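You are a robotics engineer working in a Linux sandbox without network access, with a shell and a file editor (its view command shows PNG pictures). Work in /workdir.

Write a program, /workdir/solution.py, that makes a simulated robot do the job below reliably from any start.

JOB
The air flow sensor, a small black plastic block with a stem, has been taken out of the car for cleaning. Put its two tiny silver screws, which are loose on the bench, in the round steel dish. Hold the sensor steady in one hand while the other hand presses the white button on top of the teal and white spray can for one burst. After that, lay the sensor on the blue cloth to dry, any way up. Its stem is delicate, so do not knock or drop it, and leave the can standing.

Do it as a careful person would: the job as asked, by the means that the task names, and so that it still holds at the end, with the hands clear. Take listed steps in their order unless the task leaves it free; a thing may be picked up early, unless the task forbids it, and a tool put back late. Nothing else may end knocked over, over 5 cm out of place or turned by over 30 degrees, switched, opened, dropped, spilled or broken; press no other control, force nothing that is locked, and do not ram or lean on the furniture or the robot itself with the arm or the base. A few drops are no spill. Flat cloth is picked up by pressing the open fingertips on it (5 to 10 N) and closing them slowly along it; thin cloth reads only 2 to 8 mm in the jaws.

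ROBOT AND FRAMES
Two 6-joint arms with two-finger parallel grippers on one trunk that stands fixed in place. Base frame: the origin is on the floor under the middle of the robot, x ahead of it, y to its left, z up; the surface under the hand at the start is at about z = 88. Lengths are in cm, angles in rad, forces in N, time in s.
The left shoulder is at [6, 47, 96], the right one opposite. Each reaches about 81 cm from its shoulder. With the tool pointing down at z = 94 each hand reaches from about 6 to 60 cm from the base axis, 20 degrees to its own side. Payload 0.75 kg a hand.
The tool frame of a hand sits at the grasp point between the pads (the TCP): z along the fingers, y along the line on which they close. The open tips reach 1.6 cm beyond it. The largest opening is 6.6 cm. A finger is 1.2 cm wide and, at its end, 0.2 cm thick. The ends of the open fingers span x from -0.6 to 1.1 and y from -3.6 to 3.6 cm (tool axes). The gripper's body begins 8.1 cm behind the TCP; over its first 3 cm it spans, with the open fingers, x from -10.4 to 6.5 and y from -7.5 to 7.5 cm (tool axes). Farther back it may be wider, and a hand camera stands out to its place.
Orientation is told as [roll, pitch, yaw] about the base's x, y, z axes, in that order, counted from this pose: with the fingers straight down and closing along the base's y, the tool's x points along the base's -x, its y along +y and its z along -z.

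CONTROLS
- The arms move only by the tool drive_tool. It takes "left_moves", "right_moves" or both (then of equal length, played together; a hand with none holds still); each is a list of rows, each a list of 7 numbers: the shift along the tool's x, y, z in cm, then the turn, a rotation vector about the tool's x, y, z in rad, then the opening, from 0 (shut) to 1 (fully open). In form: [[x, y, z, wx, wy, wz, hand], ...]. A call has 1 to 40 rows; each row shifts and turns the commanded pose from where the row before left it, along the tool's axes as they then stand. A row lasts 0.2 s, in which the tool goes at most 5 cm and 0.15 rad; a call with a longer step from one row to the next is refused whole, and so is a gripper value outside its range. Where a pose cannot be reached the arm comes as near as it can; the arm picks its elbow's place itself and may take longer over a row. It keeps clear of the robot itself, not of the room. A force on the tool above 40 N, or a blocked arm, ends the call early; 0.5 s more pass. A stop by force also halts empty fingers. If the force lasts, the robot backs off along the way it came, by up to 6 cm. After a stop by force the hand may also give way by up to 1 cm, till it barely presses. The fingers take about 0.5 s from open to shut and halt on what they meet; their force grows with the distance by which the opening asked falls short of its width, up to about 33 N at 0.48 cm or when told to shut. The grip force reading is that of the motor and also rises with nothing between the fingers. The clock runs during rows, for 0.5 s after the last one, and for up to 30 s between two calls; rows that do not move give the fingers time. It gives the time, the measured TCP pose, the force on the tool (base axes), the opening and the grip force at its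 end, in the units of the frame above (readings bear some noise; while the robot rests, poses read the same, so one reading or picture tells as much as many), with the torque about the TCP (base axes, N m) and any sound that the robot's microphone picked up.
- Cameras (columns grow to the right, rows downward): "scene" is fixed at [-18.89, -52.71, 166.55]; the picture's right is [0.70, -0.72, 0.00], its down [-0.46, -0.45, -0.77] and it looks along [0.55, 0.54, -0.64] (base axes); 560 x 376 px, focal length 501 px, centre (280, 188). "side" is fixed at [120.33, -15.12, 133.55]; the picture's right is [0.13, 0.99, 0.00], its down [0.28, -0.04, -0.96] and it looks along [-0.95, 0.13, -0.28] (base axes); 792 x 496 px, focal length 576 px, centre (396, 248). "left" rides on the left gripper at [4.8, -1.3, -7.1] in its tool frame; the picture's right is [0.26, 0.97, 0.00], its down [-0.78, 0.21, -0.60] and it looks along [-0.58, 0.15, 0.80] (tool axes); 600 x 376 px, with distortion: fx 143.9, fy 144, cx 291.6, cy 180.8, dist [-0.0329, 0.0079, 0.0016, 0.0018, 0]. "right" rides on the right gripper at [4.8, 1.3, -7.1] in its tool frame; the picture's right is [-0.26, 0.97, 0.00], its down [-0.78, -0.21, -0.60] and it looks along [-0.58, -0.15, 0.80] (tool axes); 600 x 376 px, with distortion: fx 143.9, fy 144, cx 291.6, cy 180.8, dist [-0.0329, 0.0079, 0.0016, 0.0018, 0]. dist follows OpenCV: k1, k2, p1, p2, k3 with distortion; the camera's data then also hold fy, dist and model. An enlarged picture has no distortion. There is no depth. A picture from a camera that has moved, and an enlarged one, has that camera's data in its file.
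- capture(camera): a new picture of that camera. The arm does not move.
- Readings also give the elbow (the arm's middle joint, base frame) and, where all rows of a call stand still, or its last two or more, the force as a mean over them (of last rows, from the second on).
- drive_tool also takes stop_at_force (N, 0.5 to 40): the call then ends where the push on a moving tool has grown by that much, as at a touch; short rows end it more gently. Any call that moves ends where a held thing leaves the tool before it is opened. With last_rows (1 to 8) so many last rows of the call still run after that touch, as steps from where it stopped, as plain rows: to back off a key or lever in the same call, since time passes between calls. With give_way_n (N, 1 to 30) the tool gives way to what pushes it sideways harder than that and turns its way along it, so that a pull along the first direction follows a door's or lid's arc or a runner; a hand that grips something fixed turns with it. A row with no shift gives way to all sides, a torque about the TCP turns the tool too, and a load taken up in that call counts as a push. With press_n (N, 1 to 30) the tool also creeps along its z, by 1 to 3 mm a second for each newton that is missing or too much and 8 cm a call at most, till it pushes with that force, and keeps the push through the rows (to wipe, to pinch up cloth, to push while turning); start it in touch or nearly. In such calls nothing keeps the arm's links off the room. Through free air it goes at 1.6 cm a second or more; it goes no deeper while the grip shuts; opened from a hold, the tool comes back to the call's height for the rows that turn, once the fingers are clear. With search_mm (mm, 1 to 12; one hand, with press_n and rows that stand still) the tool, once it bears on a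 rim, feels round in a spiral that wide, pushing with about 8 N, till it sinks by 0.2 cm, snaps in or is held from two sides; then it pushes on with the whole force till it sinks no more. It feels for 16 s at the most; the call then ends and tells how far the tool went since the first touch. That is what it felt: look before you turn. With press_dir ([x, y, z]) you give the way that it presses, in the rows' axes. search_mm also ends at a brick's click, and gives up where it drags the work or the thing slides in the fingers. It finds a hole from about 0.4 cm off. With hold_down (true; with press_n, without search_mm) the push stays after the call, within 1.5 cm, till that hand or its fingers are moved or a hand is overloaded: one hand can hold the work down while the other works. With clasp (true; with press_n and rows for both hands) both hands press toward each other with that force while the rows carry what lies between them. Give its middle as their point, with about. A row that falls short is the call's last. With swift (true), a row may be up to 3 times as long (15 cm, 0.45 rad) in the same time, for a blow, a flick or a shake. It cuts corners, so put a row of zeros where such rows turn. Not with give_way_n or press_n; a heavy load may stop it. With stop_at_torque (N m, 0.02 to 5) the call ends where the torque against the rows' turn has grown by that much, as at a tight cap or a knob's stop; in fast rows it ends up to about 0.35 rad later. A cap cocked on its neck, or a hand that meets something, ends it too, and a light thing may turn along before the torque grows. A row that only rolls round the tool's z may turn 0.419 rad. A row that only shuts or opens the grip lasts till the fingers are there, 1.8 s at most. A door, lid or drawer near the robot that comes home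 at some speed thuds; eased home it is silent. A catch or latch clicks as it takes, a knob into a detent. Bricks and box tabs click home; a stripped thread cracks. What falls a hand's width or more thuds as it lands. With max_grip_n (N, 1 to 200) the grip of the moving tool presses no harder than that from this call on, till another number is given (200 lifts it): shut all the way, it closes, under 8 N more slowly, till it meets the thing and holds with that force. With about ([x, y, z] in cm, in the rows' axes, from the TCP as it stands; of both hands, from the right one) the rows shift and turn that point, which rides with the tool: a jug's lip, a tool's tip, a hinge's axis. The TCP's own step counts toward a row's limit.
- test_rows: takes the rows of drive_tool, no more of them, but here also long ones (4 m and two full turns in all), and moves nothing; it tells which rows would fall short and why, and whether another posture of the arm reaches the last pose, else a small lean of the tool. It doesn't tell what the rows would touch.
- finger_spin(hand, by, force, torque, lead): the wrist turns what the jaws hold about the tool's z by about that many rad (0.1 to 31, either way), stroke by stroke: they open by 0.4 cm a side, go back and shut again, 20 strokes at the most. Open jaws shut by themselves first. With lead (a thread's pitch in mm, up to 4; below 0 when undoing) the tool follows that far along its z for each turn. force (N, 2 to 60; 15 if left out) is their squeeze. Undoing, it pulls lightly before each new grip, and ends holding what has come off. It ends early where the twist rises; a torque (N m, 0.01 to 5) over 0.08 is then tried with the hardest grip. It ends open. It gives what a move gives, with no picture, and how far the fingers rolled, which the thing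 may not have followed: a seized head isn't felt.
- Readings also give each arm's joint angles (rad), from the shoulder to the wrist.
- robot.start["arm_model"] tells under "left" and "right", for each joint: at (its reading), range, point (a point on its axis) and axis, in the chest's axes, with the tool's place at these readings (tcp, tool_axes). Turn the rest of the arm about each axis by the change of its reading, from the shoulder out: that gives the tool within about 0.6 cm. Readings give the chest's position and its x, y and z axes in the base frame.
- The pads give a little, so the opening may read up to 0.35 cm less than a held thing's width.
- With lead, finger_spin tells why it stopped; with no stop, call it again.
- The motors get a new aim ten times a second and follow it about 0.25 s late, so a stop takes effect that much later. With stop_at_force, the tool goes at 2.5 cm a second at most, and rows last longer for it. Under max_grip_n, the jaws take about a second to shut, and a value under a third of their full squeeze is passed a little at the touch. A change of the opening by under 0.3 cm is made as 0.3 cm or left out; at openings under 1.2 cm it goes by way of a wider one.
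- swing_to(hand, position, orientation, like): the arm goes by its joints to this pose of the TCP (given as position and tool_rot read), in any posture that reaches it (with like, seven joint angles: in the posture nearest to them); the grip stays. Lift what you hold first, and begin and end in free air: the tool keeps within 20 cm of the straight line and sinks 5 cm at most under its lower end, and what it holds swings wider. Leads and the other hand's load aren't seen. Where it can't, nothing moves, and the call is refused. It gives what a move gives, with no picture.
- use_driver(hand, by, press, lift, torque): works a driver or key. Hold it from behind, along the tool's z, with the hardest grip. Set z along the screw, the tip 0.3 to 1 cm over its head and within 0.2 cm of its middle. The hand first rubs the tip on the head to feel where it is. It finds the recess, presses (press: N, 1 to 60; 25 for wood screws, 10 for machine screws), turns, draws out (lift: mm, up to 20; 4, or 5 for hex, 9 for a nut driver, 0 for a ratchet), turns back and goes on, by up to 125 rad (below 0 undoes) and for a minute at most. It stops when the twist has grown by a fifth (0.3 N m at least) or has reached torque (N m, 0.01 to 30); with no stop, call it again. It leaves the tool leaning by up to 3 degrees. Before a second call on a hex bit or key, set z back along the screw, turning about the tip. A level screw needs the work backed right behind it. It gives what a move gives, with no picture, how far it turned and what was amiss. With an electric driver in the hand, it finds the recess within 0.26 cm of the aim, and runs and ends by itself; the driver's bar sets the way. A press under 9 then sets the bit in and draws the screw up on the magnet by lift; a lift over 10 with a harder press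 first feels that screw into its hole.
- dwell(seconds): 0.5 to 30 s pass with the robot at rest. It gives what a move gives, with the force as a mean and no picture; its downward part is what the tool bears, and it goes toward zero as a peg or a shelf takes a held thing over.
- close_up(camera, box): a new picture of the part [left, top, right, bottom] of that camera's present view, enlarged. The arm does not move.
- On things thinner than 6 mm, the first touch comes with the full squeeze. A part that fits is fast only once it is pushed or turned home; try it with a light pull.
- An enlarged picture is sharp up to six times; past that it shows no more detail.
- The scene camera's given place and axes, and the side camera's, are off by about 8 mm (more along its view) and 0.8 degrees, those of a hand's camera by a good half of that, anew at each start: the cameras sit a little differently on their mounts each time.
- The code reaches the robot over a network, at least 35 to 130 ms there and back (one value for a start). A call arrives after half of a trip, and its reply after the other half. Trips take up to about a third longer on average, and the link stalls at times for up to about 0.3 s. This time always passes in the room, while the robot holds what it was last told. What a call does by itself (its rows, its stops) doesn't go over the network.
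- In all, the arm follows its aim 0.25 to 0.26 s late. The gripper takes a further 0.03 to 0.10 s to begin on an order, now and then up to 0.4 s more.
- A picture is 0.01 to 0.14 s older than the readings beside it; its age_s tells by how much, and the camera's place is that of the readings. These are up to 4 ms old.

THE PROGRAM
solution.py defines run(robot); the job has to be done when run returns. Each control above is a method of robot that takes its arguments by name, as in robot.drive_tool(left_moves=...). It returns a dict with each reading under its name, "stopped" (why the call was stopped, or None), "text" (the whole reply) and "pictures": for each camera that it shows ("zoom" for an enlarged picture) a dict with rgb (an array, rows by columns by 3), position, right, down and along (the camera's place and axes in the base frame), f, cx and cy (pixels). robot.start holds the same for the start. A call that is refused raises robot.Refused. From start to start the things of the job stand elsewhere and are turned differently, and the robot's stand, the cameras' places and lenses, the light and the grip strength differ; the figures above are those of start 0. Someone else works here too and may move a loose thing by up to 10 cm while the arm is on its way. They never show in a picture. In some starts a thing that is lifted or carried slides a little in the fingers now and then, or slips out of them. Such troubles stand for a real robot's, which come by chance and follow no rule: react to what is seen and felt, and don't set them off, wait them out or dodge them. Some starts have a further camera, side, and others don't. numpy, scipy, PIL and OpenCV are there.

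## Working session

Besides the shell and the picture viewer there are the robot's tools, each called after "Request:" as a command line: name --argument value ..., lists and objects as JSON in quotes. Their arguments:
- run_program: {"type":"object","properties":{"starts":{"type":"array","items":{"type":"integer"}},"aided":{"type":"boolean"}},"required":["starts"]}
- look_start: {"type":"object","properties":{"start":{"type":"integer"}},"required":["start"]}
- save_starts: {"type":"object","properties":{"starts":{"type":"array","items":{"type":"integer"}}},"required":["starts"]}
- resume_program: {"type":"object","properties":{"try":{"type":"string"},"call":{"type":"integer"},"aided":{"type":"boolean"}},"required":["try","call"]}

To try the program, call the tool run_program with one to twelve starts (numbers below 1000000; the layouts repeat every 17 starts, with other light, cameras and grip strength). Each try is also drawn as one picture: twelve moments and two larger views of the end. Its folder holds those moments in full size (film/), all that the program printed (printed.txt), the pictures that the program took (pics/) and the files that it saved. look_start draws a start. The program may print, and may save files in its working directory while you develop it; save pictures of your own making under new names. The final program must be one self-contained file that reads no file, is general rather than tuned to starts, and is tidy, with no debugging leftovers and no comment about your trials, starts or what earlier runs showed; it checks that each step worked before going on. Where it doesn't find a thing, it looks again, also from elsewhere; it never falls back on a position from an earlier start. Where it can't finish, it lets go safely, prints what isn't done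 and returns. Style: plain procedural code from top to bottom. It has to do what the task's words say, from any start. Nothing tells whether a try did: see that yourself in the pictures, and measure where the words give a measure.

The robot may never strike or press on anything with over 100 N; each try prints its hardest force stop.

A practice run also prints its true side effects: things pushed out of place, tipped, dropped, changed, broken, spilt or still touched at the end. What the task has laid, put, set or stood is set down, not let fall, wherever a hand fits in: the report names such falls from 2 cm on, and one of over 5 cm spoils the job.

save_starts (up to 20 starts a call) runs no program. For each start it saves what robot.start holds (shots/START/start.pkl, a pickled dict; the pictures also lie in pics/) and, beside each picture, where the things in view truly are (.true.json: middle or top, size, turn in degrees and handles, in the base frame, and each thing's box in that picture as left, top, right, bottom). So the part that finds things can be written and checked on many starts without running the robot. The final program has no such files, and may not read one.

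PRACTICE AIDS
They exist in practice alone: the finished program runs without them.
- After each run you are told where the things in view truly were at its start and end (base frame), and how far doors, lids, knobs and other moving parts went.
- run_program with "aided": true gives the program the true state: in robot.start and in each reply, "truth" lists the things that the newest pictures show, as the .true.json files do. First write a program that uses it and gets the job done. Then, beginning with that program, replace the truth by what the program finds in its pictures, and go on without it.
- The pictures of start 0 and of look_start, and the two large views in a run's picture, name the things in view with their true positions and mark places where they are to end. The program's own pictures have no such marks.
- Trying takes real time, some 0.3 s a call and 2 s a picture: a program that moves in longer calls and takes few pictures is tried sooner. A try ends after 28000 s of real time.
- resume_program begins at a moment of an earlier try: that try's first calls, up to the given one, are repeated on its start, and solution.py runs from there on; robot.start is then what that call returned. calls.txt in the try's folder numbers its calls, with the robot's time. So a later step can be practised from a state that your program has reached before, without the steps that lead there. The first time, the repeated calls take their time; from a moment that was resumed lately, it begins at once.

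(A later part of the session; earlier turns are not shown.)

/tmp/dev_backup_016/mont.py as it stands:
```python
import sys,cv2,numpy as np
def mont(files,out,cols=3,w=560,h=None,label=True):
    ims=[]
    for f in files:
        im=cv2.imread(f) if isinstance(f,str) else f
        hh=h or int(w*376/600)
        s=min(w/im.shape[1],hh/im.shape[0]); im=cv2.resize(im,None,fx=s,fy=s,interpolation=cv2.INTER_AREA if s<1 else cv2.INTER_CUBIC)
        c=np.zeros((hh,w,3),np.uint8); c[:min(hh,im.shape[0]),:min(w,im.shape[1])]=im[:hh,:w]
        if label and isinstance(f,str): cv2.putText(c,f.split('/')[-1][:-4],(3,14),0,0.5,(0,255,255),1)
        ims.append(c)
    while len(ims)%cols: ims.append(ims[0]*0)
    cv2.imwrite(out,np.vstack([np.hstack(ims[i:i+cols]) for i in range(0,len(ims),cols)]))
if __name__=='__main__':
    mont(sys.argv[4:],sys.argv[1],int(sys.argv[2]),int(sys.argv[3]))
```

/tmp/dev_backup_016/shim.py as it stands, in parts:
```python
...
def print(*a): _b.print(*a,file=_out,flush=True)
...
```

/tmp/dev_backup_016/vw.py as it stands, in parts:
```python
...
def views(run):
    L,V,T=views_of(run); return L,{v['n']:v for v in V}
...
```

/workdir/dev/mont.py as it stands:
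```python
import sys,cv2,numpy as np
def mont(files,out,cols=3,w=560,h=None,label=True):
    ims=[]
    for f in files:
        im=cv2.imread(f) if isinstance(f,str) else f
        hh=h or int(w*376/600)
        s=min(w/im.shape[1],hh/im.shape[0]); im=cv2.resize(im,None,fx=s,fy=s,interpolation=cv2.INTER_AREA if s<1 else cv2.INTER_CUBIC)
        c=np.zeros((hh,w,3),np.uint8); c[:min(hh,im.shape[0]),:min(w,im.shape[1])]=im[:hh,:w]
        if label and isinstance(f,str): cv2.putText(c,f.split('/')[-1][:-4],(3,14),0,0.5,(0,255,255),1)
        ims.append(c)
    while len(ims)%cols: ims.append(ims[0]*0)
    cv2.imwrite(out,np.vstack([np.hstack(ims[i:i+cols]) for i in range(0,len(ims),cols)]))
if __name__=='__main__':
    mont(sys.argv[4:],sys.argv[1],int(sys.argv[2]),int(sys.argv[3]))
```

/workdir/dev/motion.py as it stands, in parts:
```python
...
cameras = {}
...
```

```bash
cd /workdir/dev; cat job.py
```

```text
def look_from_above(robot, hands, point, heights):
    hand = min(hands, key=lambda hand: apart(point, shoulder(hand)) + 25 * bool(arms[hand]["held"]))
    if not arms[other_hand(hand)]["held"]:
        park(robot, other_hand(hand))
    travel(robot, hand, plan_lookout(hand, point, heights))
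    return hand


def stations(robot, near):
    """Brings one camera after another to bear, with the points that it is to show: fixed cameras first, then the hands."""
    for hand in HANDS:
        if not arms[hand]["held"]:
            park(robot, hand)
    points = bench_points(4)
    yield from [(camera, points) for camera in cameras if camera not in HANDS]
    for spot in sorted(LOOKOUTS, key=lambda spot: apart(spot, near)):
        try:
            hand = look_from_above(robot, HANDS, spot, (26,))
        except Setback:
            continue
        yield hand, points[np.linalg.norm(points - spot, axis=1) < 22]


def look_closely(robot, camera, thing, radius):
    found = refit(look(robot, camera, middle_of(thing), thing["shape"]["size"] + radius), thing, radius)
    LOG('fit', camera, found)
    return found


def track(robot, hand, name, radius):
    """Places the thing afresh, and with it the height at which this arm meets the bench."""
    found = look_closely(robot, hand, things[name], radius)
    if not is_clear(found, 0):
        raise Setback(f"the {name} is not where it was seen")
    things[name] = found
    arms[hand]["level"] = np.clip(floor_of(found), BENCH - 0.5, BENCH + 1.5)


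def search_view(robot, camera, name):
    """The likeliest place of the thing anywhere in the camera's view."""
    detect = {"can": cans_in, "dish": dishes_in, "cloth": cloths_in, "sensor": sensors_in}[name]
    view = enlarge(robot, camera, cameras[camera]["size"] * [0.5, 0.25], 0.7 if camera in HANDS else 1)
    found = [look_closely(robot, camera, thing, 1.5) if "shape" in thing and thing["score"] > 0.35 else thing
             for thing in sorted(detect(view), key=score_of, reverse=True)[:3]]
    return max(found, key=score_of, default={"score": 0})


def is_clear(thing, margin):
    return thing["score"] > thing.get("shape", DISH)["sure"] + margin


def find(robot, name):
    """Looks from one place after another. A doubtful match has to wait for other views."""
    best = {"score": 0}
    for count, (camera, _) in enumerate(stations(robot, things.get(name, {"place": LOOKOUTS[0]})["place"])):
        best = max(best, search_view(robot, camera, name), key=score_of)
        if is_clear(best, max(0.14 - 0.04 * count, 0)):
            things[name] = best
            LOG('found '+name, camera, best)
            return
    raise Setback(f"the {name} was not found")


def inspect(robot, hands, name):
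    """Has one of the hands place the thing from near by, and tells which. If the thing has gone, it is looked for again."""
    for _ in range(3):
        hand = look_from_above(robot, hands, middle_of(things[name]), (12, 17, 23))
        if works(track, robot, hand, name, 4.5):
            return hand
        found = search_view(robot, hand, name)
        if is_clear(found, 0.1):
            things[name] = found
        else:
            find(robot, name)
    raise Setback(f"the {name} does not show from near by")


def mind_can(robot, hand):
    """Places the can afresh if the hand works next to it."""
    if apart(things["can"]["place"], arms[hand]["place"]) < 16:
        found = look_closely(robot, hand, {**things["can"], "shape": CAN_BODY}, 3.0)
        if found["score"] > CAN["sure"]:
            things["can"] = {**found, "shape": CAN}


def close_in(robot, hand, name, pose, width, within):
    """Goes along the tool's axis to the pose, which is worked out from a new picture at every stop."""
    arm = arms[hand]
    for attempt in range(8):
        track(robot, hand, name, 1.5)
        place, axes = pose()
        off = (place - arm["place"]) @ axes
        if (np.abs(off) < np.multiply(within, max(1, attempt / 3.5))).all():
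            return
        if off[2] > 2:
            mind_can(robot, hand)
        goal = joints_for(hand, place, axes)
        if np.linalg.norm(turn_between(arm["axes"], axes)) > 0.35 or joint_room(goal) < -0.1 or clearance(hand, goal, width, name) < 0.2:
            raise Setback(f"the way to the {name} has to be planned anew")
        back = 3.5 if off[2] > 5 or np.hypot(*off[:2]) > 0.8 else 0.0
        reach(robot, hand, place - back * axes[:, 2], axes, 1.2 if back else 0.7, 0.3 if back else 0.15)
    raise Setback(f"the hand did not settle at the {name}")


def touch_down(robot, hand, depth):
    """Lowers the tool until it bears on something, then takes the push off."""
    touched = any(lag > 0.35 for lag in sink(robot, hand, np.arange(0.25, depth, 0.25)))
    drive(robot, hand, [arms[hand]["q"] + arms[hand]["sag"]] * 2)
    if not touched:
        raise Setback(f"the {hand} hand did not touch down")


def take(robot, hand, name, widths, force):
    """Shuts the fingers in one go, which leaves the thing no time to topple, and lifts it a little."""
    arm, thing = arms[hand], things[name]
    set_fingers(robot, hand, 0, max_grip_n=force)
    if not widths[0] < arm["width"] < widths[1]:
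        raise Setback(f"the fingers did not get the {name}")
    arm["held"] = {"shape": thing["shape"], "width": arm["width"], "axes": arm["axes"].T @ thing["axes"],
                   "place": (thing["place"] - arm["place"]) @ arm["axes"], "source": (arm["place"], arm["axes"])}
    del things[name]
    shift(robot, hand, 2 * UP, 0.7)
    shift(robot, hand, way_out(arm["axes"]))
    check_grip(hand)
    tried.clear()


def let_go(robot, hand, width, way):
    """Opens the fingers slowly and draws the hand away."""
    set_fingers(robot, hand, min(width, FULL_OPENING), 4)
    arms[hand]["held"] = None
    shift(robot, hand, way, 1.0)
    set_fingers(robot, hand, FULL_OPENING)


def check_grip(hand):
    arm = arms[hand]
    if not arm["held"] or arm["width"] < 0.4 * arm["held"]["width"]:
        arm["held"] = None
        raise Setback(f"the {hand} hand has lost its load")


def back_off(robot):
    """Takes both hands up and away from whatever they were at; empty ones open."""
    for hand, arm in arms.items():
        if arm["held"]:
            works(drive, robot, hand, [arm["aim"]] * 4)
            works(check_grip, hand)
        if not arm["held"] and arm["opening"] < 0.2:
            works(set_fingers, robot, hand, min(max(arm["width"] + 1.5, 2.0), FULL_OPENING), 5)
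        if clearance(hand, arm["q"], arm["width"]) < 3:
            works(shift, robot, hand, way_out(arm["axes"]))
        if not arm["held"] and arm["opening"] < 0.99:
            works(set_fingers, robot, hand, FULL_OPENING)


def holder():
    return next((hand for hand in HANDS if arms[hand]["held"]), None)


def screw_guesses(robot, near):
    """Likely screws: the good ones as each camera's pictures come in, then the doubtful ones."""
    doubtful = []
    for camera, points in stations(robot, near):
        found = [screw for view in tiles(robot, camera, points, 14) for screw in screws_in(view)]
        doubtful += [screw for screw in found if screw["score"] > 0.4]
        yield from sorted((screw for screw in found if screw["score"] > 0.62), key=score_of, reverse=True)
    yield from sorted(doubtful, key=score_of, reverse=True)[:25]


def confirm_screw(robot, hands, guess):
    """Has a hand look at the guess from near by."""
    things.pop("other screw", None)
    things["screw"] = guess
    hands = [hand for hand in hands if works(plan_screw_pick, hand)] or hands
    hand = look_from_above(robot, hands, guess["place"], (11, 17, 26))
    mind_can(robot, hand)
    view, spot = look(robot, hand, guess["place"], 7.5), np.r_[middle_of(guess)[:2], BENCH]
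    found = screws_in(view) + screws_near(view, spot + np.vstack([ring(3.0, 0, count=6), 0 * UP]), 2.0)
    found = [look_closely(robot, hand, screw, 0.7) for screw in distinct(found, 0.45)[:3] if not in_dish(screw["place"])]
    found = distinct(found, 0.62)
    if not found:
        raise Setback("that was no screw")
    things.update(zip(("screw", "other screw"), found))
    return hand


def find_screw(robot, near):
    """Goes from guess to guess until a hand that also reaches the dish has a screw in close view."""
    hands, passed = dish_hands(), []
    for guess in screw_guesses(robot, near):
        if all(apart(guess["place"], place) > 3 for place in passed):
            LOG('guess', '', guess)
            try:
                return confirm_screw(robot, hands, guess)
            except Setback:
                passed.append(things.pop("screw")["place"])
    raise Setback("no screw was found")


def pick_screw(robot, hand):
    axes = plan_screw_pick(hand)
    tried.append(axes)
    travel(robot, hand, joints_for(hand, screw_grip(things["screw"], axes) - 7 * axes[:, 2], axes))
    set_fingers(robot, hand, SCREW_OPENING)
    close_in(robot, hand, "screw", lambda: (screw_grip(things["screw"], axes), axes), SCREW_OPENING, [0.25, 0.15, 0.3])
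    if abs(things["screw"]["axes"][2, 2]) < 0.7:
        touch_down(robot, hand, 1.6)
    take(robot, hand, "screw", (0.1, 1.0), 200)


def release_screw(robot, hand, taken):
    """Sets the screw down in the dish. Gives the spot, from the dish's middle."""
    inspect(robot, [hand], "dish")
    _, place, axes = plan_release(hand, taken)
    travel(robot, hand, joints_for(hand, place + way_out(axes), axes))
    for share, radius in ((0.5, 2.0), (0, 1.0)):
        track(robot, hand, "dish", radius)
        spot, place, axes = plan_release(hand, taken)
        reach(robot, hand, place + share * way_out(axes), axes, 0.7 + share, 0.3)
    check_grip(hand)
    let_go(robot, hand, 1.8, way_out(axes))
    return spot


def screws_in_dish(robot, hand, wanted):
    """Where screws show in the dish, from its middle. If they are too few, the hand and then the fixed cameras look again."""
    cells = np.vstack([ring(4.6, DISH_FLOOR, count=12), ring(1.7, DISH_FLOOR, count=4)])
    best = []
    for count, camera in enumerate([hand, hand] + [camera for camera in cameras if camera not in HANDS]):
        if count == 1:
            look_from_above(robot, [hand], things["dish"]["place"], (17, 26))
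        if camera != hand:
            park(robot, hand)
        dish = look_closely(robot, camera, things["dish"], 2.5)
        if is_clear(dish, 0):
            view = look(robot, camera, dish["place"] + DISH_FLOOR * UP, 6.5)
            found = distinct(screws_near(view, dish["place"] + cells @ dish["axes"].T, 1.5), 0.38)[:4]
            found = distinct([look_closely(robot, camera, screw, 0.6) for screw in found], 0.53)
            best = max(best, [middle_of(screw) - dish["place"] for screw in found], key=len)
        if len(best) >= wanted:
            break
    return best


def stow_screws(robot):
    """Carries screws over until two have been set down and either two show in the dish or none is left on the bench."""
    released, seen, searches = [], [], 0
    for _ in range(12):
        try:
            if not holder():
                searches += 1
                hand = find_screw(robot, things.pop("screw", {"place": LOOKOUTS[0]})["place"])
                searches = 0
                pick_screw(robot, hand)
            hand = holder()
            released.append(release_screw(robot, hand, seen if len(seen) >= len(released) else seen + released))
            seen = screws_in_dish(robot, hand, min(len(released), 2))
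            print('in dish', len(seen))
        except (Setback, robot.Refused) as setback:
            recover(robot, setback)
        if searches >= 2 or len(released) >= 2 and (len(seen) >= 2 or searches):
            break
    things.pop("other screw", None)
    if holder():
        raise Setback("a screw could not be brought into the dish")
    if len(seen) < 2 and len(released) < 2:
        raise Setback(f"only {len(released)} of the screws could be found and taken")
    if len(seen) < 2:
        print("Both screws were set down in the dish, but not both could be made out there.")


def see_held_sensor(robot, hand):
    """Notes how the sensor now sits in the fingers."""
    check_grip(hand)
    arm, held = arms[hand], arms[hand]["held"]
    shape = {**SENSOR, "slack": [0.4, 0.4, 0.4, 0.25, 0.25, 0.25], "shown": 0.4, "middle": -held["place"] @ held["axes"]}
    place, axes = arm["place"] + arm["axes"] @ held["place"], arm["axes"] @ held["axes"]
    view = look(robot, hand, place + axes @ SENSOR["middle"], 5.5)
    turned = [turn_by(angle * arm["axes"][:, 1]) for angle in (0, -0.15, 0.15, -0.3, 0.3, -0.5, 0.5, -0.7, 0.7)]
    found = refine(view, shape, [(arm["place"] + turn @ (place - arm["place"]), turn @ axes) for turn in turned], 0.5, 4)
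    LOG('held', hand, dict(found, shape=SENSOR))
    if found["score"] > 0.5:
        held.update(place=(found["place"] - arm["place"]) @ arm["axes"], axes=arm["axes"].T @ found["axes"])


def find_sensor(robot):
    """Brings the hand that is best placed to take the sensor over it, and tells which."""
    find(robot, "sensor")
    try:
        hands = [plan_sensor_pick(HANDS)[0]]
    except Setback:
        hands = HANDS
    return inspect(robot, hands, "sensor")


def pick_sensor(robot, hand):
    mind_can(robot, hand)
    _, grip = plan_sensor_pick([hand])
    opening = min(grip["width"] + 2.6, FULL_OPENING)

    def pose():
        axes = things["sensor"]["axes"] @ grip["axes"].T
        return things["sensor"]["place"] - axes @ grip["place"], axes

    place, axes = pose()
    tried.append(axes)
    travel(robot, hand, joints_for(hand, place - 8 * axes[:, 2], axes))
    set_fingers(robot, hand, opening)
    close_in(robot, hand, "sensor", pose, opening, [0.2, 0.2, 0.25])
    take(robot, hand, "sensor", (grip["width"] - 0.7, grip["width"] + 0.7), 25)
    see_held_sensor(robot, hand)


def nozzle_way(robot, hand):
    """The way that the red nozzle faces. If the hand does not see it, it faces away."""
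    can = things["can"]
    centre, ways = can["place"] + can["axes"] @ (NOZZLE_HEIGHT * UP), ring(1, 0, count=72)
    view = look(robot, hand, centre, 2.5)
    toward = (view["place"] - centre) * [1, 1, 0] / apart(view["place"], centre)
    ways = ways[ways @ toward > 0.25]
    r, g, b = colours(view)
    redness = np.max([sample(r / g, pixels(view, centre + 0.8 * ways + z * UP)) for z in (-0.15, 0, 0.15)], 0) - 1.35
    way = np.maximum(redness, 0) @ ways if redness.max() > 0 else -toward
    print('nozzle', way / np.linalg.norm(way), redness.max())
    return way / np.linalg.norm(way)


def press_button(robot, hand):
    """Presses down to the click and one step past it, and comes straight back up. Gives up if the finger slides."""
    arm = arms[hand]
    start, aims = arm["place"], [arm["aim"]]
    for lag in sink(robot, hand, np.r_[0.5:2.0:0.5, 2.0:14.0:1.0]):
        aims.append(arm["aim"])
        print('press', arm["place"] - start, round(lag, 2), arm["clicked"])
        if arm["clicked"] or apart(arm["place"], start) > 0.8 or start[2] - arm["place"][2] > 2.4:
            break
    further = [2 * aims[-1] - aims[-2]] * 2 if arm["clicked"] else []
    drive(robot, hand, further + aims[::-2] + aims[:1])


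def spray(robot):
    if not holder():
        pick_sensor(robot, find_sensor(robot))
    holding, hand = holder(), other_hand(holder())
    if apart(arms[holding]["place"], shoulder(hand)) < apart(things["can"]["place"], shoulder(hand)) + 3:
        park(robot, holding)
    inspect(robot, [hand], "can")
    axes = plan_press(hand)
    travel(robot, hand, joints_for(hand, button_pose(axes) + way_out(axes), axes))
    track(robot, hand, "can", 2.0)
    nozzle = nozzle_way(robot, hand)
    reach(robot, hand, button_pose(axes) + 1.5 * UP - 1.5 * axes[:, 2], axes, 1.0, 0.3)
    see_held_sensor(robot, holding)
    presenting = plan_presenting(holding, nozzle)
    travel(robot, holding, joints_for(holding, *presenting))
    reach(robot, holding, *presenting, 1.0, 0.3)
    track(robot, hand, "can", 1.5)
    set_fingers(robot, hand, 0)
    reach(robot, hand, button_pose(axes) + 0.9 * UP, axes, 0.7, 0.15)
    check_grip(holding)
    arms[hand]["clicked"] = False
    works(press_button, robot, hand)
    works(shift, robot, hand, way_out(axes))
    if not arms[hand]["clicked"]:
        raise Setback("the button did not click")


def off_cloth(robot, hand, spot, radius):
    """How far, and which way, the spot is to move for the hand to see cloth all round it."""
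    view, offsets = look(robot, hand, spot, radius + 2), ring(radius, 0, count=60)
    around = pixels(view, spot * [1, 1, 0] + arms[hand]["level"] * UP + offsets)
    cloth = is_blue(view)
    patches = cv2.findContours(cloth, cv2.RETR_EXTERNAL, cv2.CHAIN_APPROX_SIMPLE)[0]
    if patches:
        cv2.fillConvexPoly(cloth, cv2.convexHull(max(patches, key=cv2.contourArea)), 1)
    seen = (sample(view["free"], around) > 0.9) & (sample(view["rgb"].max(2), around) > 90)
    blue = sample(cloth, around) > 0.5
    print('blue', seen.sum(), blue[seen].mean())
    if (seen & blue).sum() < 10:
        raise Setback("the cloth does not show under the sensor")
    return 0 * UP if blue[seen].mean() > 0.85 else -0.5 * offsets[seen & ~blue].mean(0)


def sensor_on_cloth(robot, hand):
    try:
        return not off_cloth(robot, hand, things["sensor"]["place"] + things["sensor"]["axes"] @ [0, 0, 3], 3.5).any()
    except Setback:
        return False


def set_sensor_down(robot, hand, place, axes):
    arm = arms[hand]
    reach(robot, hand, place + 1.5 * UP, axes, 0.7, 0.3)
    check_grip(hand)
    touch_down(robot, hand, 3.8)
    print('touch', arm["place"] - place)
    held = arm["held"]
    things["sensor"] = {"shape": SENSOR, "place": arm["place"] + arm["axes"] @ held["place"], "axes": arm["axes"] @ held["axes"]}
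    let_go(robot, hand, held["width"] + 1.4, UP - 8 * arm["axes"][:, 2])


def lay_sensor(robot):
    if not holder():
        hand = find_sensor(robot)
        if sensor_on_cloth(robot, hand):
            return
        pick_sensor(robot, hand)
    hand = holder()
    park(robot, other_hand(hand))
    find(robot, "cloth")
    for height in (8, 3, 3, 3):
        see_held_sensor(robot, hand)
        spot, place, axes = plan_lay(hand, things["cloth"]["place"])
        travel(robot, hand, joints_for(hand, place + height * UP, axes))
        mind_can(robot, hand)
        correction = off_cloth(robot, hand, spot, 4.5)
        things["cloth"]["place"] += correction
        if height < 8 and not correction.any():
            break
    set_sensor_down(robot, hand, place, axes)
    track(robot, hand, "sensor", 2.0)
    if not sensor_on_cloth(robot, hand):
        raise Setback("the sensor does not lie on the cloth")


def put_back(robot):
    """Sets whatever a hand still holds down where it came from."""
    hand = holder()
    if not hand:
        return
    held = arms[hand]["held"]
    place, axes = held["source"]
    if held["shape"] is SENSOR:
        _, place, axes = plan_lay(hand, place)
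    travel(robot, hand, joints_for(hand, place + 6 * UP, axes))
    if held["shape"] is SENSOR:
        set_sensor_down(robot, hand, place, axes)
    else:
        reach(robot, hand, place + 0.3 * UP, axes, 0.7, 0.3)
        let_go(robot, hand, 1.8, way_out(axes))


def survey(robot):
    """Checks both hand cameras against their fingers, finds what stands on the bench, and has both hands place the can."""
    unsure = [hand for hand in HANDS if not measure_mount(robot, hand)]
    for name in ("can", "dish", "cloth"):
        find(robot, name)
    works(find, robot, "sensor")
    for hand in unsure:
        for spot in sorted(LOOKOUTS, key=lambda spot: apart(spot, shoulder(hand)))[:4]:
            if works(look_from_above, robot, [hand], spot, (11, 17)) and measure_mount(robot, hand):
                break
    screw_hand = min(HANDS, key=lambda hand: apart(things["dish"]["place"], shoulder(hand)))
    for hand in (other_hand(screw_hand), screw_hand):
        if works(inspect, robot, [hand], "can"):
            arms[hand]["can"] = things["can"]["place"]
    inspect(robot, [screw_hand], "dish")


def withdraw(robot):
    back_off(robot)
    for hand in HANDS:
        park(robot, hand)


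def recover(robot, setback):
    print(f"Setback: {setback}.")
    back_off(robot)


def persist(robot, step, tries):
    """Tries a step until it works. Tells whether it did."""
    for _ in range(tries):
        try:
            step(robot)
            return True
        except (Setback, robot.Refused) as setback:
            recover(robot, setback)
    return False


def run(robot):
    things.clear()
    tried.clear()
    wake_arms(robot)
    wake_cameras(robot)
    to_do = ["putting the screws in the dish", "spraying the sensor", "laying the sensor on the cloth"]
    if persist(robot, survey, 2) and persist(robot, stow_screws, 1):
        to_do.pop(0)
        if persist(robot, spray, 8):
            to_do.pop(0)
        if (len(to_do) == 1 or holder()) and persist(robot, lay_sensor, 5):
            to_do.pop()
    if not persist(robot, put_back, 3):
        to_do.append("letting go safely")
    if not persist(robot, withdraw, 3):
        to_do.append("taking the hands clear")
    print(f"Not done: {', '.join(to_do)}." if to_do else "The job is done.")
```

```bash
cd /workdir/dev; cat vw.py; cat calls.py; cat rep.py; cat t45.py; ls ../runs/019; ls ../runs/019/* | head -30
```

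```text
# python3 vw.py run cols width n1 n2 ... : pictures with their fits
for f in 'motion shapes vision looking finding planning dv'.split(): exec(open('/workdir/dev/'+f+'.py').read())
def views(run):
    L,V,T=views_of(run); return L,{v['n']:v for v in V}
def fat(t): return dict(t,shape=globals()[t['shape']]) if t.get('shape') else t
def pic(L,V,n,run=''):
    v=V[n]; im=np.ascontiguousarray(v['rgb'][:,:,::-1]); txt=f"{run} {n} {v['cam']}"
    for m,what,cam,t in L['fits']:
        if m==n and t.get('shape') and what in('fit','held'): draw(v,fat(t)['shape'],t['place'],t['axes'],im,sp=6); txt+=f" {t['shape']} {t['score']:.2f}"
    return label(im,txt)
if __name__=='__main__':
    ims=[]
    for a in sys.argv[3:]:
        if '_start' in a: run=a; L,V=views(run); continue
        if a.isdigit(): ns=[int(a)]
        elif '-' in a: lo,hi=map(int,a.split('-')); ns=[n for n in V if lo<=n<=hi]
        else: ns=[e['n'] for e in L['log'] if e['n'] in V and (e['tag']==a or a in e['stack'])]
        ims+=[pic(L,V,n,run[9:]) for n in ns]
    mont(ims,'/workdir/dev/m.png',int(sys.argv[1]),int(sys.argv[2]))
# python3 calls.py run lo hi : the calls with readings and truth
import sys,pickle,numpy as np
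np.set_printoptions(precision=2,suppress=True,linewidth=220)
L=pickle.load(open(f'/workdir/runs/{sys.argv[1]}/log.pkl','rb'))
name=sys.argv[4] if len(sys.argv)>4 else None
for e in L['log']:
    if int(sys.argv[2])<=e['n']<=int(sys.argv[3]):
        k,a=e['call']; h=a.get('camera') or next((x[:-6] for x in a if x.endswith('_moves')),'')
        tr=[np.array(t['centre']) for t in e.get('truth',[]) if name and name in t['name'] and 'driver' not in t['name']]
        s=f"{e['n']} t={e.get('time_s')} {'>'.join(e['stack'][-4:-1])} {h}"
        if h in('left','right') and k=='drive_tool': s+=f" rows {len(a[h+'_moves'])} p {np.array(e[h+'_position'])} w {e[h+'_gripper_width']} g {e[h+'_grasp_force']} F {e[h+'_wrist_force']}"
        print(s,*tr)
# python3 rep.py NNN : a short account of each run of that batch
import sys,glob,re,pickle,numpy as np
for d in sorted(glob.glob(f'/workdir/runs/{sys.argv[1]}_start*'),key=lambda d:int(d.split('start')[1])):
    T=open(d+'/dbg.txt').read().split('\n'); out=[]; low={}
    for l in T:
        m=re.match(r'\[(\d+)\] (fit|held|guess|found \w+) (\w*) (\w*) ([\d.-]+) at',l)
        if m:
            if m[2]=='guess': out.append('g'+m[1])
            continue
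        if l.startswith('press'): lastp=l; continue
        if 'click' in l and 'heard' in l: out.append('CLICK'+re.match(r'\s*(\[\d+\])',l)[1]); continue
        if l.startswith('mount'): out.append('m'+l.split()[2]); continue
        if l.startswith('blue'): out.append('b%s/%.2f'%(l.split()[1],float(l.split()[2]))); continue
        if l.startswith('nozzle'): out.append(l[:l.index(']')+1]); continue
        if l.startswith('Setback'):
            n=[re.match(r'\s*\[(\d+)\]',x) for x in T[:T.index(l)+1] if re.match(r'\s*\[(\d+)\]',x)]; T[T.index(l)]=''
            l=f"\n   !!{n[-1][1] if n else ''} {l[9:]}"
        if l: out.append(l)
    P=[l for l in T if l.startswith('press')]
    print(d.split('/')[-1],' | '.join(out),'|',P[-1] if P else '')
exec(open('/workdir/dev/vw.py').read().split("if __name__")[0])
def restore(L,n):
    e=[e for e in L['log'] if e['n']==n][0]
    for h in HANDS:
        arms[h].update(e['arms'][h])
        if arms[h]['held']: arms[h]['held']=fat(arms[h]['held'])
    things.clear(); things.update({k:fat(t) for k,t in e['things'].items()})
if __name__=='__main__':
  L,V=views('018_start10')
  for n in (116,118,146):
    restore(L,n); sensor=things['sensor']; print(n,sensor['place'],things['cloth']['place'],[arms[h]['level'] for h in HANDS])
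    for hand in HANDS:
        c=[0,0,0,0,0]
        for worth, inner_place, inner_axes, width in sensor_grips():
            place, axes = sensor["place"] + sensor["axes"] @ inner_place, sensor["axes"] @ inner_axes
            opening, tilt = min(width + 2.6, FULL_OPENING), np.arccos(-axes[2, 2])
            free = (np.vstack(fingers(opening)["parts"]) @ axes.T + place)[:, 2].min() - floor_of(sensor)
            c[0]+=1
            if tilt<1.15 and free>0.15:
                c[1]+=1; held = {"shape": SENSOR, "place": -inner_place @ inner_axes, "axes": inner_axes.T, "width": width}
                r=roominess(hand, place, axes, -8 * axes[:, 2], opening, "sensor", 1.0)
                if r>-np.inf:
                    c[2]+=1; e0=max((o[0] for o in ways_to_lay(hand, held, things["cloth"]["place"], [0])), default=-np.inf); e1=max((o[0] for o in ways_to_lay(hand, held, things["cloth"]["place"], [-.3,-.15,.15,.3])), default=-np.inf)
                    print('   ',hand,width,round(tilt,2),round(free,2),round(r,1),round(e0,1),round(e1,1))
        print(hand,c)ls: cannot access '../runs/019': No such file or directory
ls: cannot access '../runs/019/*': No such file or directory
```

```bash
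cd /workdir/dev; cat dv.py; ls ../runs | tail -14; python3 rep.py 019 | cut -c1-400; grep -n "CAN " ../runs/019_start36/dbg.txt | head -20
```

```text
import os,pickle,glob,json,sys,time
D=os.path.dirname(os.path.abspath(__file__)) if '__file__' in dir() else '.'
from mont import mont
def draw(view,shape,place,axes,im=None,col=(0,0,255),sp=4):
    im=np.ascontiguousarray(view['rgb'][:,:,::-1]) if im is None else im
    for u in pixels(view,outline(view,shape,place,axes,sp)[0]):
        if abs(u).max()<3000: cv2.circle(im,tuple((u*16).astype(int)),12,col,-1,cv2.LINE_AA,4)
    return im
def label(im,t,y=18,col=(0,255,255)):
    cv2.putText(im,str(t),(4,y),0,0.55,(0,0,0),3); cv2.putText(im,str(t),(4,y),0,0.55,col,1); return im
def logof(run): return pickle.load(open(f'/workdir/runs/{run}/log.pkl','rb'))
np.set_printoptions(precision=2,suppress=True,linewidth=200)
def views_of(run,tags=None):
    L=logof(run)
    class R: start=L['start']
    wake_arms(R); wake_cameras(R); T={}
    for e in [L['start']]+L['log']:
        for t in e.get('truth',[]): T.setdefault(t['name'],{})[tuple(t['centre'])]=t
    out=[]
    for e in L['log']:
        if 'zoom' in e['pictures'] and (tags is None or e['tag'] in tags):
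            v=as_view(e['pictures']['zoom']); h=e['call'][1]['camera']; arms.update(e['arms'])
            if h in HANDS: v['place']=v['place']+arms[h]['axes']@arms[h]['mount']; hide_fingers(v,h)
            v.update(cam=h,n=e['n'],tag=e['tag'],arms=e['arms'],things=e['things'],truth=e.get('truth',[])); out.append(v)
    return L,out,{k:list(v.values()) for k,v in T.items()}
SURVEY=sorted(os.path.basename(p) for p in glob.glob('/workdir/runs/009_*'))
018_start16
018_start22
019_start34
019_start35
019_start36
019_start37
019_start38
019_start39
019_start40
019_start41
019_start42
019_start43
019_start44
019_start45
019_start34 m0.77 | m0.8 | g34 | in dish 1 | g85 | in dish 2 | nozzle [-1.   -0.02  0.  ] | CLICK[152] | off [-10.7  -1.1   1.9] | b60/1.00 | b42/1.00 | touch [0.11 0.15 0.23] | b48/1.00 | The job is done. | END calls 179 time 324.1 cpu 122 | press [ 0.09 -0.3  -0.88] 0.62 True
019_start35 m0.65 | m0.81 | m0.79 | g29 | in dish 1 | g72 | g89 | in dish 1 | g139 | g173 | 
   !!178 no room to take the screw. | g185 | g191 | g220 | g225 | g227 | g229 | g231 | g235 | g237 | g237 | g237 | g239 | g242 | g242 | g245 | g247 | g252 | g255 | g259 | g262 | 
   !!262 no screw was found. | Both screws were set down in the dish, but not both could be made out there. | nozzle [-1.    0.02  0.  ] | CLICK[301] | off [-12.5  -0.9   1.5] | b60/1.00 | b40/1.00 | touch [ 0.14  0.09 -0.26] | b54/1.00 | The job is done. | END calls 333 time 818.4 cpu 409 | press [ 0.08 -0.2  -1.05] 1.95 True
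019_start36 m0.82 | m0.84 | g45 | in dish 1 | g80 | in dish 2 | 
   !!156 the can does not show from near by. | 
   !!178 the can does not show from near by. | 
   !!200 the can does not show from near by. | 
   !!222 the can does not show from near by. | 
   !!244 the can does not show from near by. | 
   !!266 the can does not show from near by. | 
   !!288 the can does not show from near by. | 
   !!310 the can does not show from near by. | b60/1.00 | b52/1.00 | touch [-0.06  0.26 -0.07] | b47/1.00 | Not done: spraying the sensor. | END calls 335 time 666.2 cpu 185 | 
019_start37 m0.78 | m0.83 | g40 | in dish 1 | g96 | 
   !!106 the way to the screw has to be planned anew. | g122 | 
   !!138 the screw is not where it was seen. | g159 | in dish 2 | nozzle [-1.    0.05  0.  ] | CLICK[259] | off [-11.9   0.4   0.7] | b60/1.00 | b44/1.00 | touch [ 0.18  0.1  -0.09] | b37/1.00 | The job is done. | END calls 288 time 539.9 cpu 247 | press [ 0.12 -0.08 -1.09] 2.91 True
019_start38 m0.76 | m0.83 | g32 | in dish 1 | g74 | g77 | g79 | 
   !!98 the dish is not where it was seen. | 
   !!105 the dish is not where it was seen. | 
   !!113 the dish is not where it was seen. | 
   !!120 the dish is not where it was seen. | 
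   !!127 the dish is not where it was seen. | 
   !!134 the dish is not where it was seen. | 
   !!142 the dish is not where it was seen. | 
   !!149 the dish is not where it was seen. | 
   !!156 the dish is not where it was seen. | 
   !!164 the dish is not where it was seen. | 
   !!171 the dish is not where it was seen. | 
   !!171 a screw could not be brought into the dish. | Not done: putting the screws in the dish, spraying the sensor, laying the sensor on the cloth. | END calls 181 time 312.6 cpu 99 | 
019_start39 m0.76 | m0.82 | 
   !!24 the dish is out of reach. | 
   !!24 the dish is out of reach. | 
   !!24 only 0 of the screws could be found and taken. | Not done: putting the screws in the dish, spraying the sensor, laying the sensor on the cloth. | END calls 25 time 40.1 cpu 16 | 
019_start40 m0.77 | m0.82 | g34 | g36 | in dish 1 | g85 | g89 | in dish 2 | 
   !!138 the sensor is not where it was seen. | nozzle [-1. -0.  0.] | CLICK[185] | off [-13.   -1.4   1.1] | b30/0.93 | b42/1.00 | touch [ 0.02  0.17 -0.58] | b51/1.00 | The job is done. | END calls 216 time 394.2 cpu 125 | press [ 0.06 -0.04 -1.13] 5.87 True
019_start41 m0.77 | m0.81 | g37 | g40 | in dish 1 | g93 | g96 | in dish 2 | nozzle [-1.    0.03  0.  ] | CLICK[183] | off [-9.1 -1.5  1.5] | b60/1.00 | b40/1.00 | touch [ 0.11 -0.06  0.4 ] | b49/1.00 | The job is done. | END calls 211 time 357.4 cpu 127 | press [ 0.01 -0.11 -1.16] 4.84 True
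019_start42 m0.73 | m0.8 | g34 | in dish 1 | g79 | in dish 2 | nozzle [-1.    0.02  0.  ] | CLICK[163] | off [-11.6  -0.6   0.9] | b60/1.00 | b43/1.00 | touch [ 0.1  -0.04 -0.27] | b51/1.00 | The job is done. | END calls 195 time 329.1 cpu 99 | press [ 0.09  0.11 -1.19] 4.81 True
019_start43 m0.79 | m0.82 | g34 | g37 | in dish 1 | g81 | g84 | in dish 2 | nozzle [-1.    0.01  0.  ] | CLICK[159] | off [-14.   -0.3   2.4] | b54/1.00 | b42/1.00 | touch [ 0.18  0.19 -0.6 ] | b48/1.00 | The job is done. | END calls 190 time 366.1 cpu 149 | press [ 0.03  0.05 -1.2 ] 5.8 True
019_start44 m0.79 | m0.82 | g31 | g37 | in dish 1 | g75 | g80 | in dish 2 | nozzle [-1.   -0.01  0.  ] | CLICK[152] | off [-12.   1.   1.] | b60/1.00 | b45/1.00 | touch [-0.01 -0.26 -0.47] | b52/1.00 | The job is done. | END calls 185 time 387.2 cpu 155 | press [-0.11 -0.13 -1.05] 4.95 True
019_start45 m0.76 | m0.83 | g36 | in dish 1 | g81 | 
   !!114 the dish is not where it was seen. | 
   !!123 the dish is not where it was seen. | 
   !!131 the dish is not where it was seen. | in dish 2 | 
   !!158 the sensor is not where it was seen. | nozzle [-1.    0.03  0.  ] | CLICK[197] | off [-12.7   0.6   0. ] | b47/1.00 | b36/1.00 | touch [ 0.26 -0.01 -0.57] | b50/1.00 | The job is done. | END calls 229 time 376.4 cpu 107 | press [ 0.04 -0.02 -1.06] 1.94 True
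3:[4] fit scene CAN 0.73 at [ 34.37 -14.14  88.4 ] up [-0.02 -0.03  1.  ] err [-2.63 -1.14]
4:[4] found can scene CAN 0.73 at [ 34.37 -14.14  88.4 ] up [-0.02 -0.03  1.  ] err [-2.63 -1.14]
12:[13] fit right CAN 0.77 at [ 36.3  -11.69  88.33] up [-0.02  0.04  1.  ] err [-0.7   1.31]
13:[16] fit left CAN 0.45 at [ 36.45 -14.68  87.54] up [-0.03 -0.    1.  ] err [-0.55 -1.68]
14:[18] fit left CAN 0.44 at [ 36.33 -14.61  88.25] up [-0.   -0.05  1.  ] err [-0.67 -1.61]
15:[21] fit scene CAN 0.73 at [ 34.43 -14.05  88.42] up [-0.02 -0.03  1.  ] err [-2.57 -1.05]
16:[21] found can scene CAN 0.73 at [ 34.43 -14.05  88.42] up [-0.02 -0.03  1.  ] err [-2.57 -1.05]
17:[23] fit left CAN 0.46 at [ 36.43 -14.65  88.09] up [-0.   -0.04  1.  ] err [-0.57 -1.65]
18:[25] fit left CAN 0.46 at [ 36.14 -14.25  88.4 ] up [-0.02 -0.02  1.  ] err [-0.86 -1.25]
19:[28] fit scene CAN 0.72 at [ 34.43 -14.06  88.42] up [-0.02 -0.03  1.  ] err [-2.57 -1.06]
20:[28] found can scene CAN 0.72 at [ 34.43 -14.06  88.42] up [-0.02 -0.03  1.  ] err [-2.57 -1.06]
21:[30] fit left CAN 0.44 at [ 36.42 -14.67  88.09] up [-0.   -0.04  1.  ] err [-0.58 -1.67]
22:[32] fit left CAN 0.51 at [ 36.1  -14.24  88.35] up [-0.02 -0.02  1.  ] err [-0.9  -1.24]
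23:[35] fit scene CAN 0.73 at [ 34.43 -14.06  88.42] up [-0.02 -0.03  1.  ] err [-2.57 -1.06]
24:[35] found can scene CAN 0.73 at [ 34.43 -14.06  88.42] up [-0.02 -0.03  1.  ] err [-2.57 -1.06]
63:[137] fit left CAN 0.43 at [ 36.65 -14.66  88.32] up [ 0.   -0.05  1.  ] err [-0.35 -1.66]
64:[139] fit left CAN 0.36 at [ 36.32 -14.18  88.13] up [-0.02 -0.02  1.  ] err [-0.68 -1.18]
65:[142] fit scene CAN 0.74 at [ 34.4 -14.1  88.4] up [-0.02 -0.03  1.  ] err [-2.6 -1.1]
66:[142] found can scene CAN 0.74 at [ 34.4 -14.1  88.4] up [-0.02 -0.03  1.  ] err [-2.6 -1.1]
67:[144] fit left CAN 0.37 at [ 36.53 -14.77  88.02] up [-0.   -0.05  1.  ] err [-0.47 -1.77]
```

```bash
cd /workdir/dev; python3 vw.py 3 420 019_start36 13 16 18 32 137 139; python3 - <<'E'
exec(open('/workdir/dev/vw.py').read().split("if __name__")[0])
L,V=views('019_start36')
for c in cameras: print(c,cameras[c]['balance'],(cameras[c]['rgb'].min(2)>=250).mean(),(cameras[c]['rgb'].max(2)>=254).mean())
for n in (13,16,18,32,137,139): 
    r=V[n]['rgb']; print(n,(r.min(2)>=250).mean(),(r.max(2)>=254).mean(),np.percentile(r.reshape(-1,3),[50,75,90,99],axis=0).tolist())
E
```

```text
scene [1.01 1.   0.99] 0.0018617021276595746 0.013953267477203648
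right [0.99 0.99 1.02] 0.05488031914893617 0.056489361702127656
left [1. 1. 1.] 0.1962898936170213 0.19703900709219857
side [0.97 0.99 1.05] 7.636852394916911e-06 0.00032838465298142715
13 0.013585322723253758 0.06773209549071618 [[148.0, 151.0, 147.0], [180.0, 197.0, 198.0], [217.0, 215.0, 242.0], [255.0, 255.0, 255.0]]
16 0.484526967285588 0.613236074270557 [[253.0, 254.0, 254.0], [255.0, 255.0, 255.0], [255.0, 255.0, 255.0], [255.0, 255.0, 255.0]]
18 0.49354111405835543 0.6664323607427056 [[253.0, 254.0, 254.0], [255.0, 255.0, 255.0], [255.0, 255.0, 255.0], [255.0, 255.0, 255.0]]
32 0.4198762157382847 0.5962466843501326 [[237.0, 254.0, 254.0], [255.0, 255.0, 255.0], [255.0, 255.0, 255.0], [255.0, 255.0, 255.0]]
137 0.6720866489832007 0.7001503094606543 [[254.0, 254.0, 254.0], [255.0, 255.0, 255.0], [255.0, 255.0, 255.0], [255.0, 255.0, 255.0]]
139 0.7357206012378427 0.7391467727674624 [[254.0, 255.0, 255.0], [255.0, 255.0, 255.0], [255.0, 255.0, 255.0], [255.0, 255.0, 255.0]]
```

View /workdir/dev/m.png

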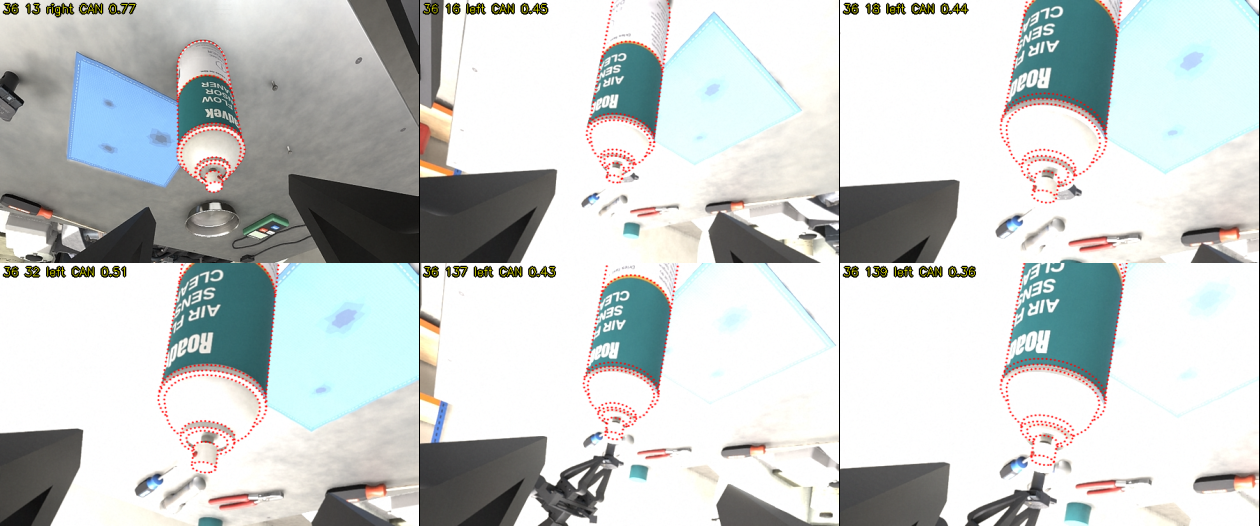

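```bash
cd /workdir/dev; mkdir -p bak19; cp motion.py shapes.py vision.py looking.py finding.py planning.py job.py bak19/; sed -n '/^\[9[0-9]\]\|^\[1[0-7][0-9]\]/p' ../runs/019_start37/dbg.txt | grep -i screw | cut -c1-120; python3 - <<'E'
exec(open('/workdir/dev/vw.py').read().split("if __name__")[0])
L,V=views('019_start36')
for n,(x,y) in ((16,(430,120)),(18,(480,160)),(137,(450,120)),(139,(480,140))):
    print(n,V[n]['rgb'][y-5:y+5,x-5:x+5].reshape(-1,3).mean(0),V[n]['rgb'][150:160,100:110].reshape(-1,3).mean(0),V[n]['rgb'][150:160,100:110].min())
E
```

```text
[96] guess  SCREW 0.93 at [32.71 -7.72 88.01] up [-0.  0.  1.] err [1.31 1.08]
[100] fit left SCREW 0.92 at [ 32.61 -10.54  88.02] up [-0.01 -0.01  1.  ] err [ 1.22 -1.74]
[101] fit left SCREW 0.42 at [ 42.73 -20.34  88.02] up [-0. -0.  1.] err [ 11.33 -11.54]
[102] fit left SCREW 0.47 at [ 38.38 -12.89  88.17] up [-0.99  0.    0.13] err [ 6.74 -3.29]
[105] fit left SCREW 0.57 at [31.13 -8.15 88.32] up [-0.99 -0.    0.13] err [0.5  0.31]
[122] guess  SCREW 0.62 at [32.41 -7.56 88.  ] up [0. 0. 1.] err [1.01 1.24]
[126] fit left SCREW 0.91 at [ 32.67 -10.6   88.01] up [-0.01 -0.01  1.  ] err [ 1.28 -1.79]
[127] fit left SCREW 0.45 at [ 38.42 -12.94  88.16] up [-0.99  0.    0.13] err [ 6.78 -3.33]
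[130] fit left SCREW 0.48 at [31.6  -6.31 88.13] up [-0.99 -0.    0.13] err [0.02 1.66]
[134] fit left SCREW 0.57 at [30.94 -7.52 87.68] up [-0.   -0.02  1.  ] err [-0.45  1.3 ]
[138] fit left SCREW 0.47 at [31.98 -7.86 87.54] up [-0.   -0.03  1.  ] err [0.58 0.96]
[159] guess  SCREW 0.93 at [32.72 -7.71 88.  ] up [ 0. -0.  1.] err [1.32 1.09]
[163] fit left SCREW 0.89 at [ 32.72 -10.62  88.02] up [-0.01 -0.01  1.  ] err [ 1.33 -1.82]
[164] fit left SCREW 0.43 at [ 43.28 -20.98  87.99] up [-0. -0.  1.] err [ 11.88 -12.18]
[165] fit left SCREW 0.45 at [ 38.65 -13.16  88.15] up [-0.99  0.    0.13] err [ 7.05 -3.54]
[168] fit left SCREW 0.49 at [32.09 -9.43 88.18] up [-0.99 -0.    0.12] err [0.22 0.07]
[172] fit left SCREW 0.51 at [30.49 -8.11 87.7 ] up [ 0.01 -0.01  1.  ] err [-0.92  0.7 ]
[178] fit left SCREW 0.61 at [31.17 -8.11 87.57] up [ 0.01 -0.02  1.  ] err [-0.23  0.71]
16 [208.02 249.26 254.09] [254.62 254.59 254.73] 251
18 [227.15 254.25 254.33] [254.6  254.62 254.67] 252
137 [254.48 254.4  254.38] [254.57 254.45 254.5 ] 251
139 [254.6  254.53 254.58] [254.42 254.52 254.45] 251
```

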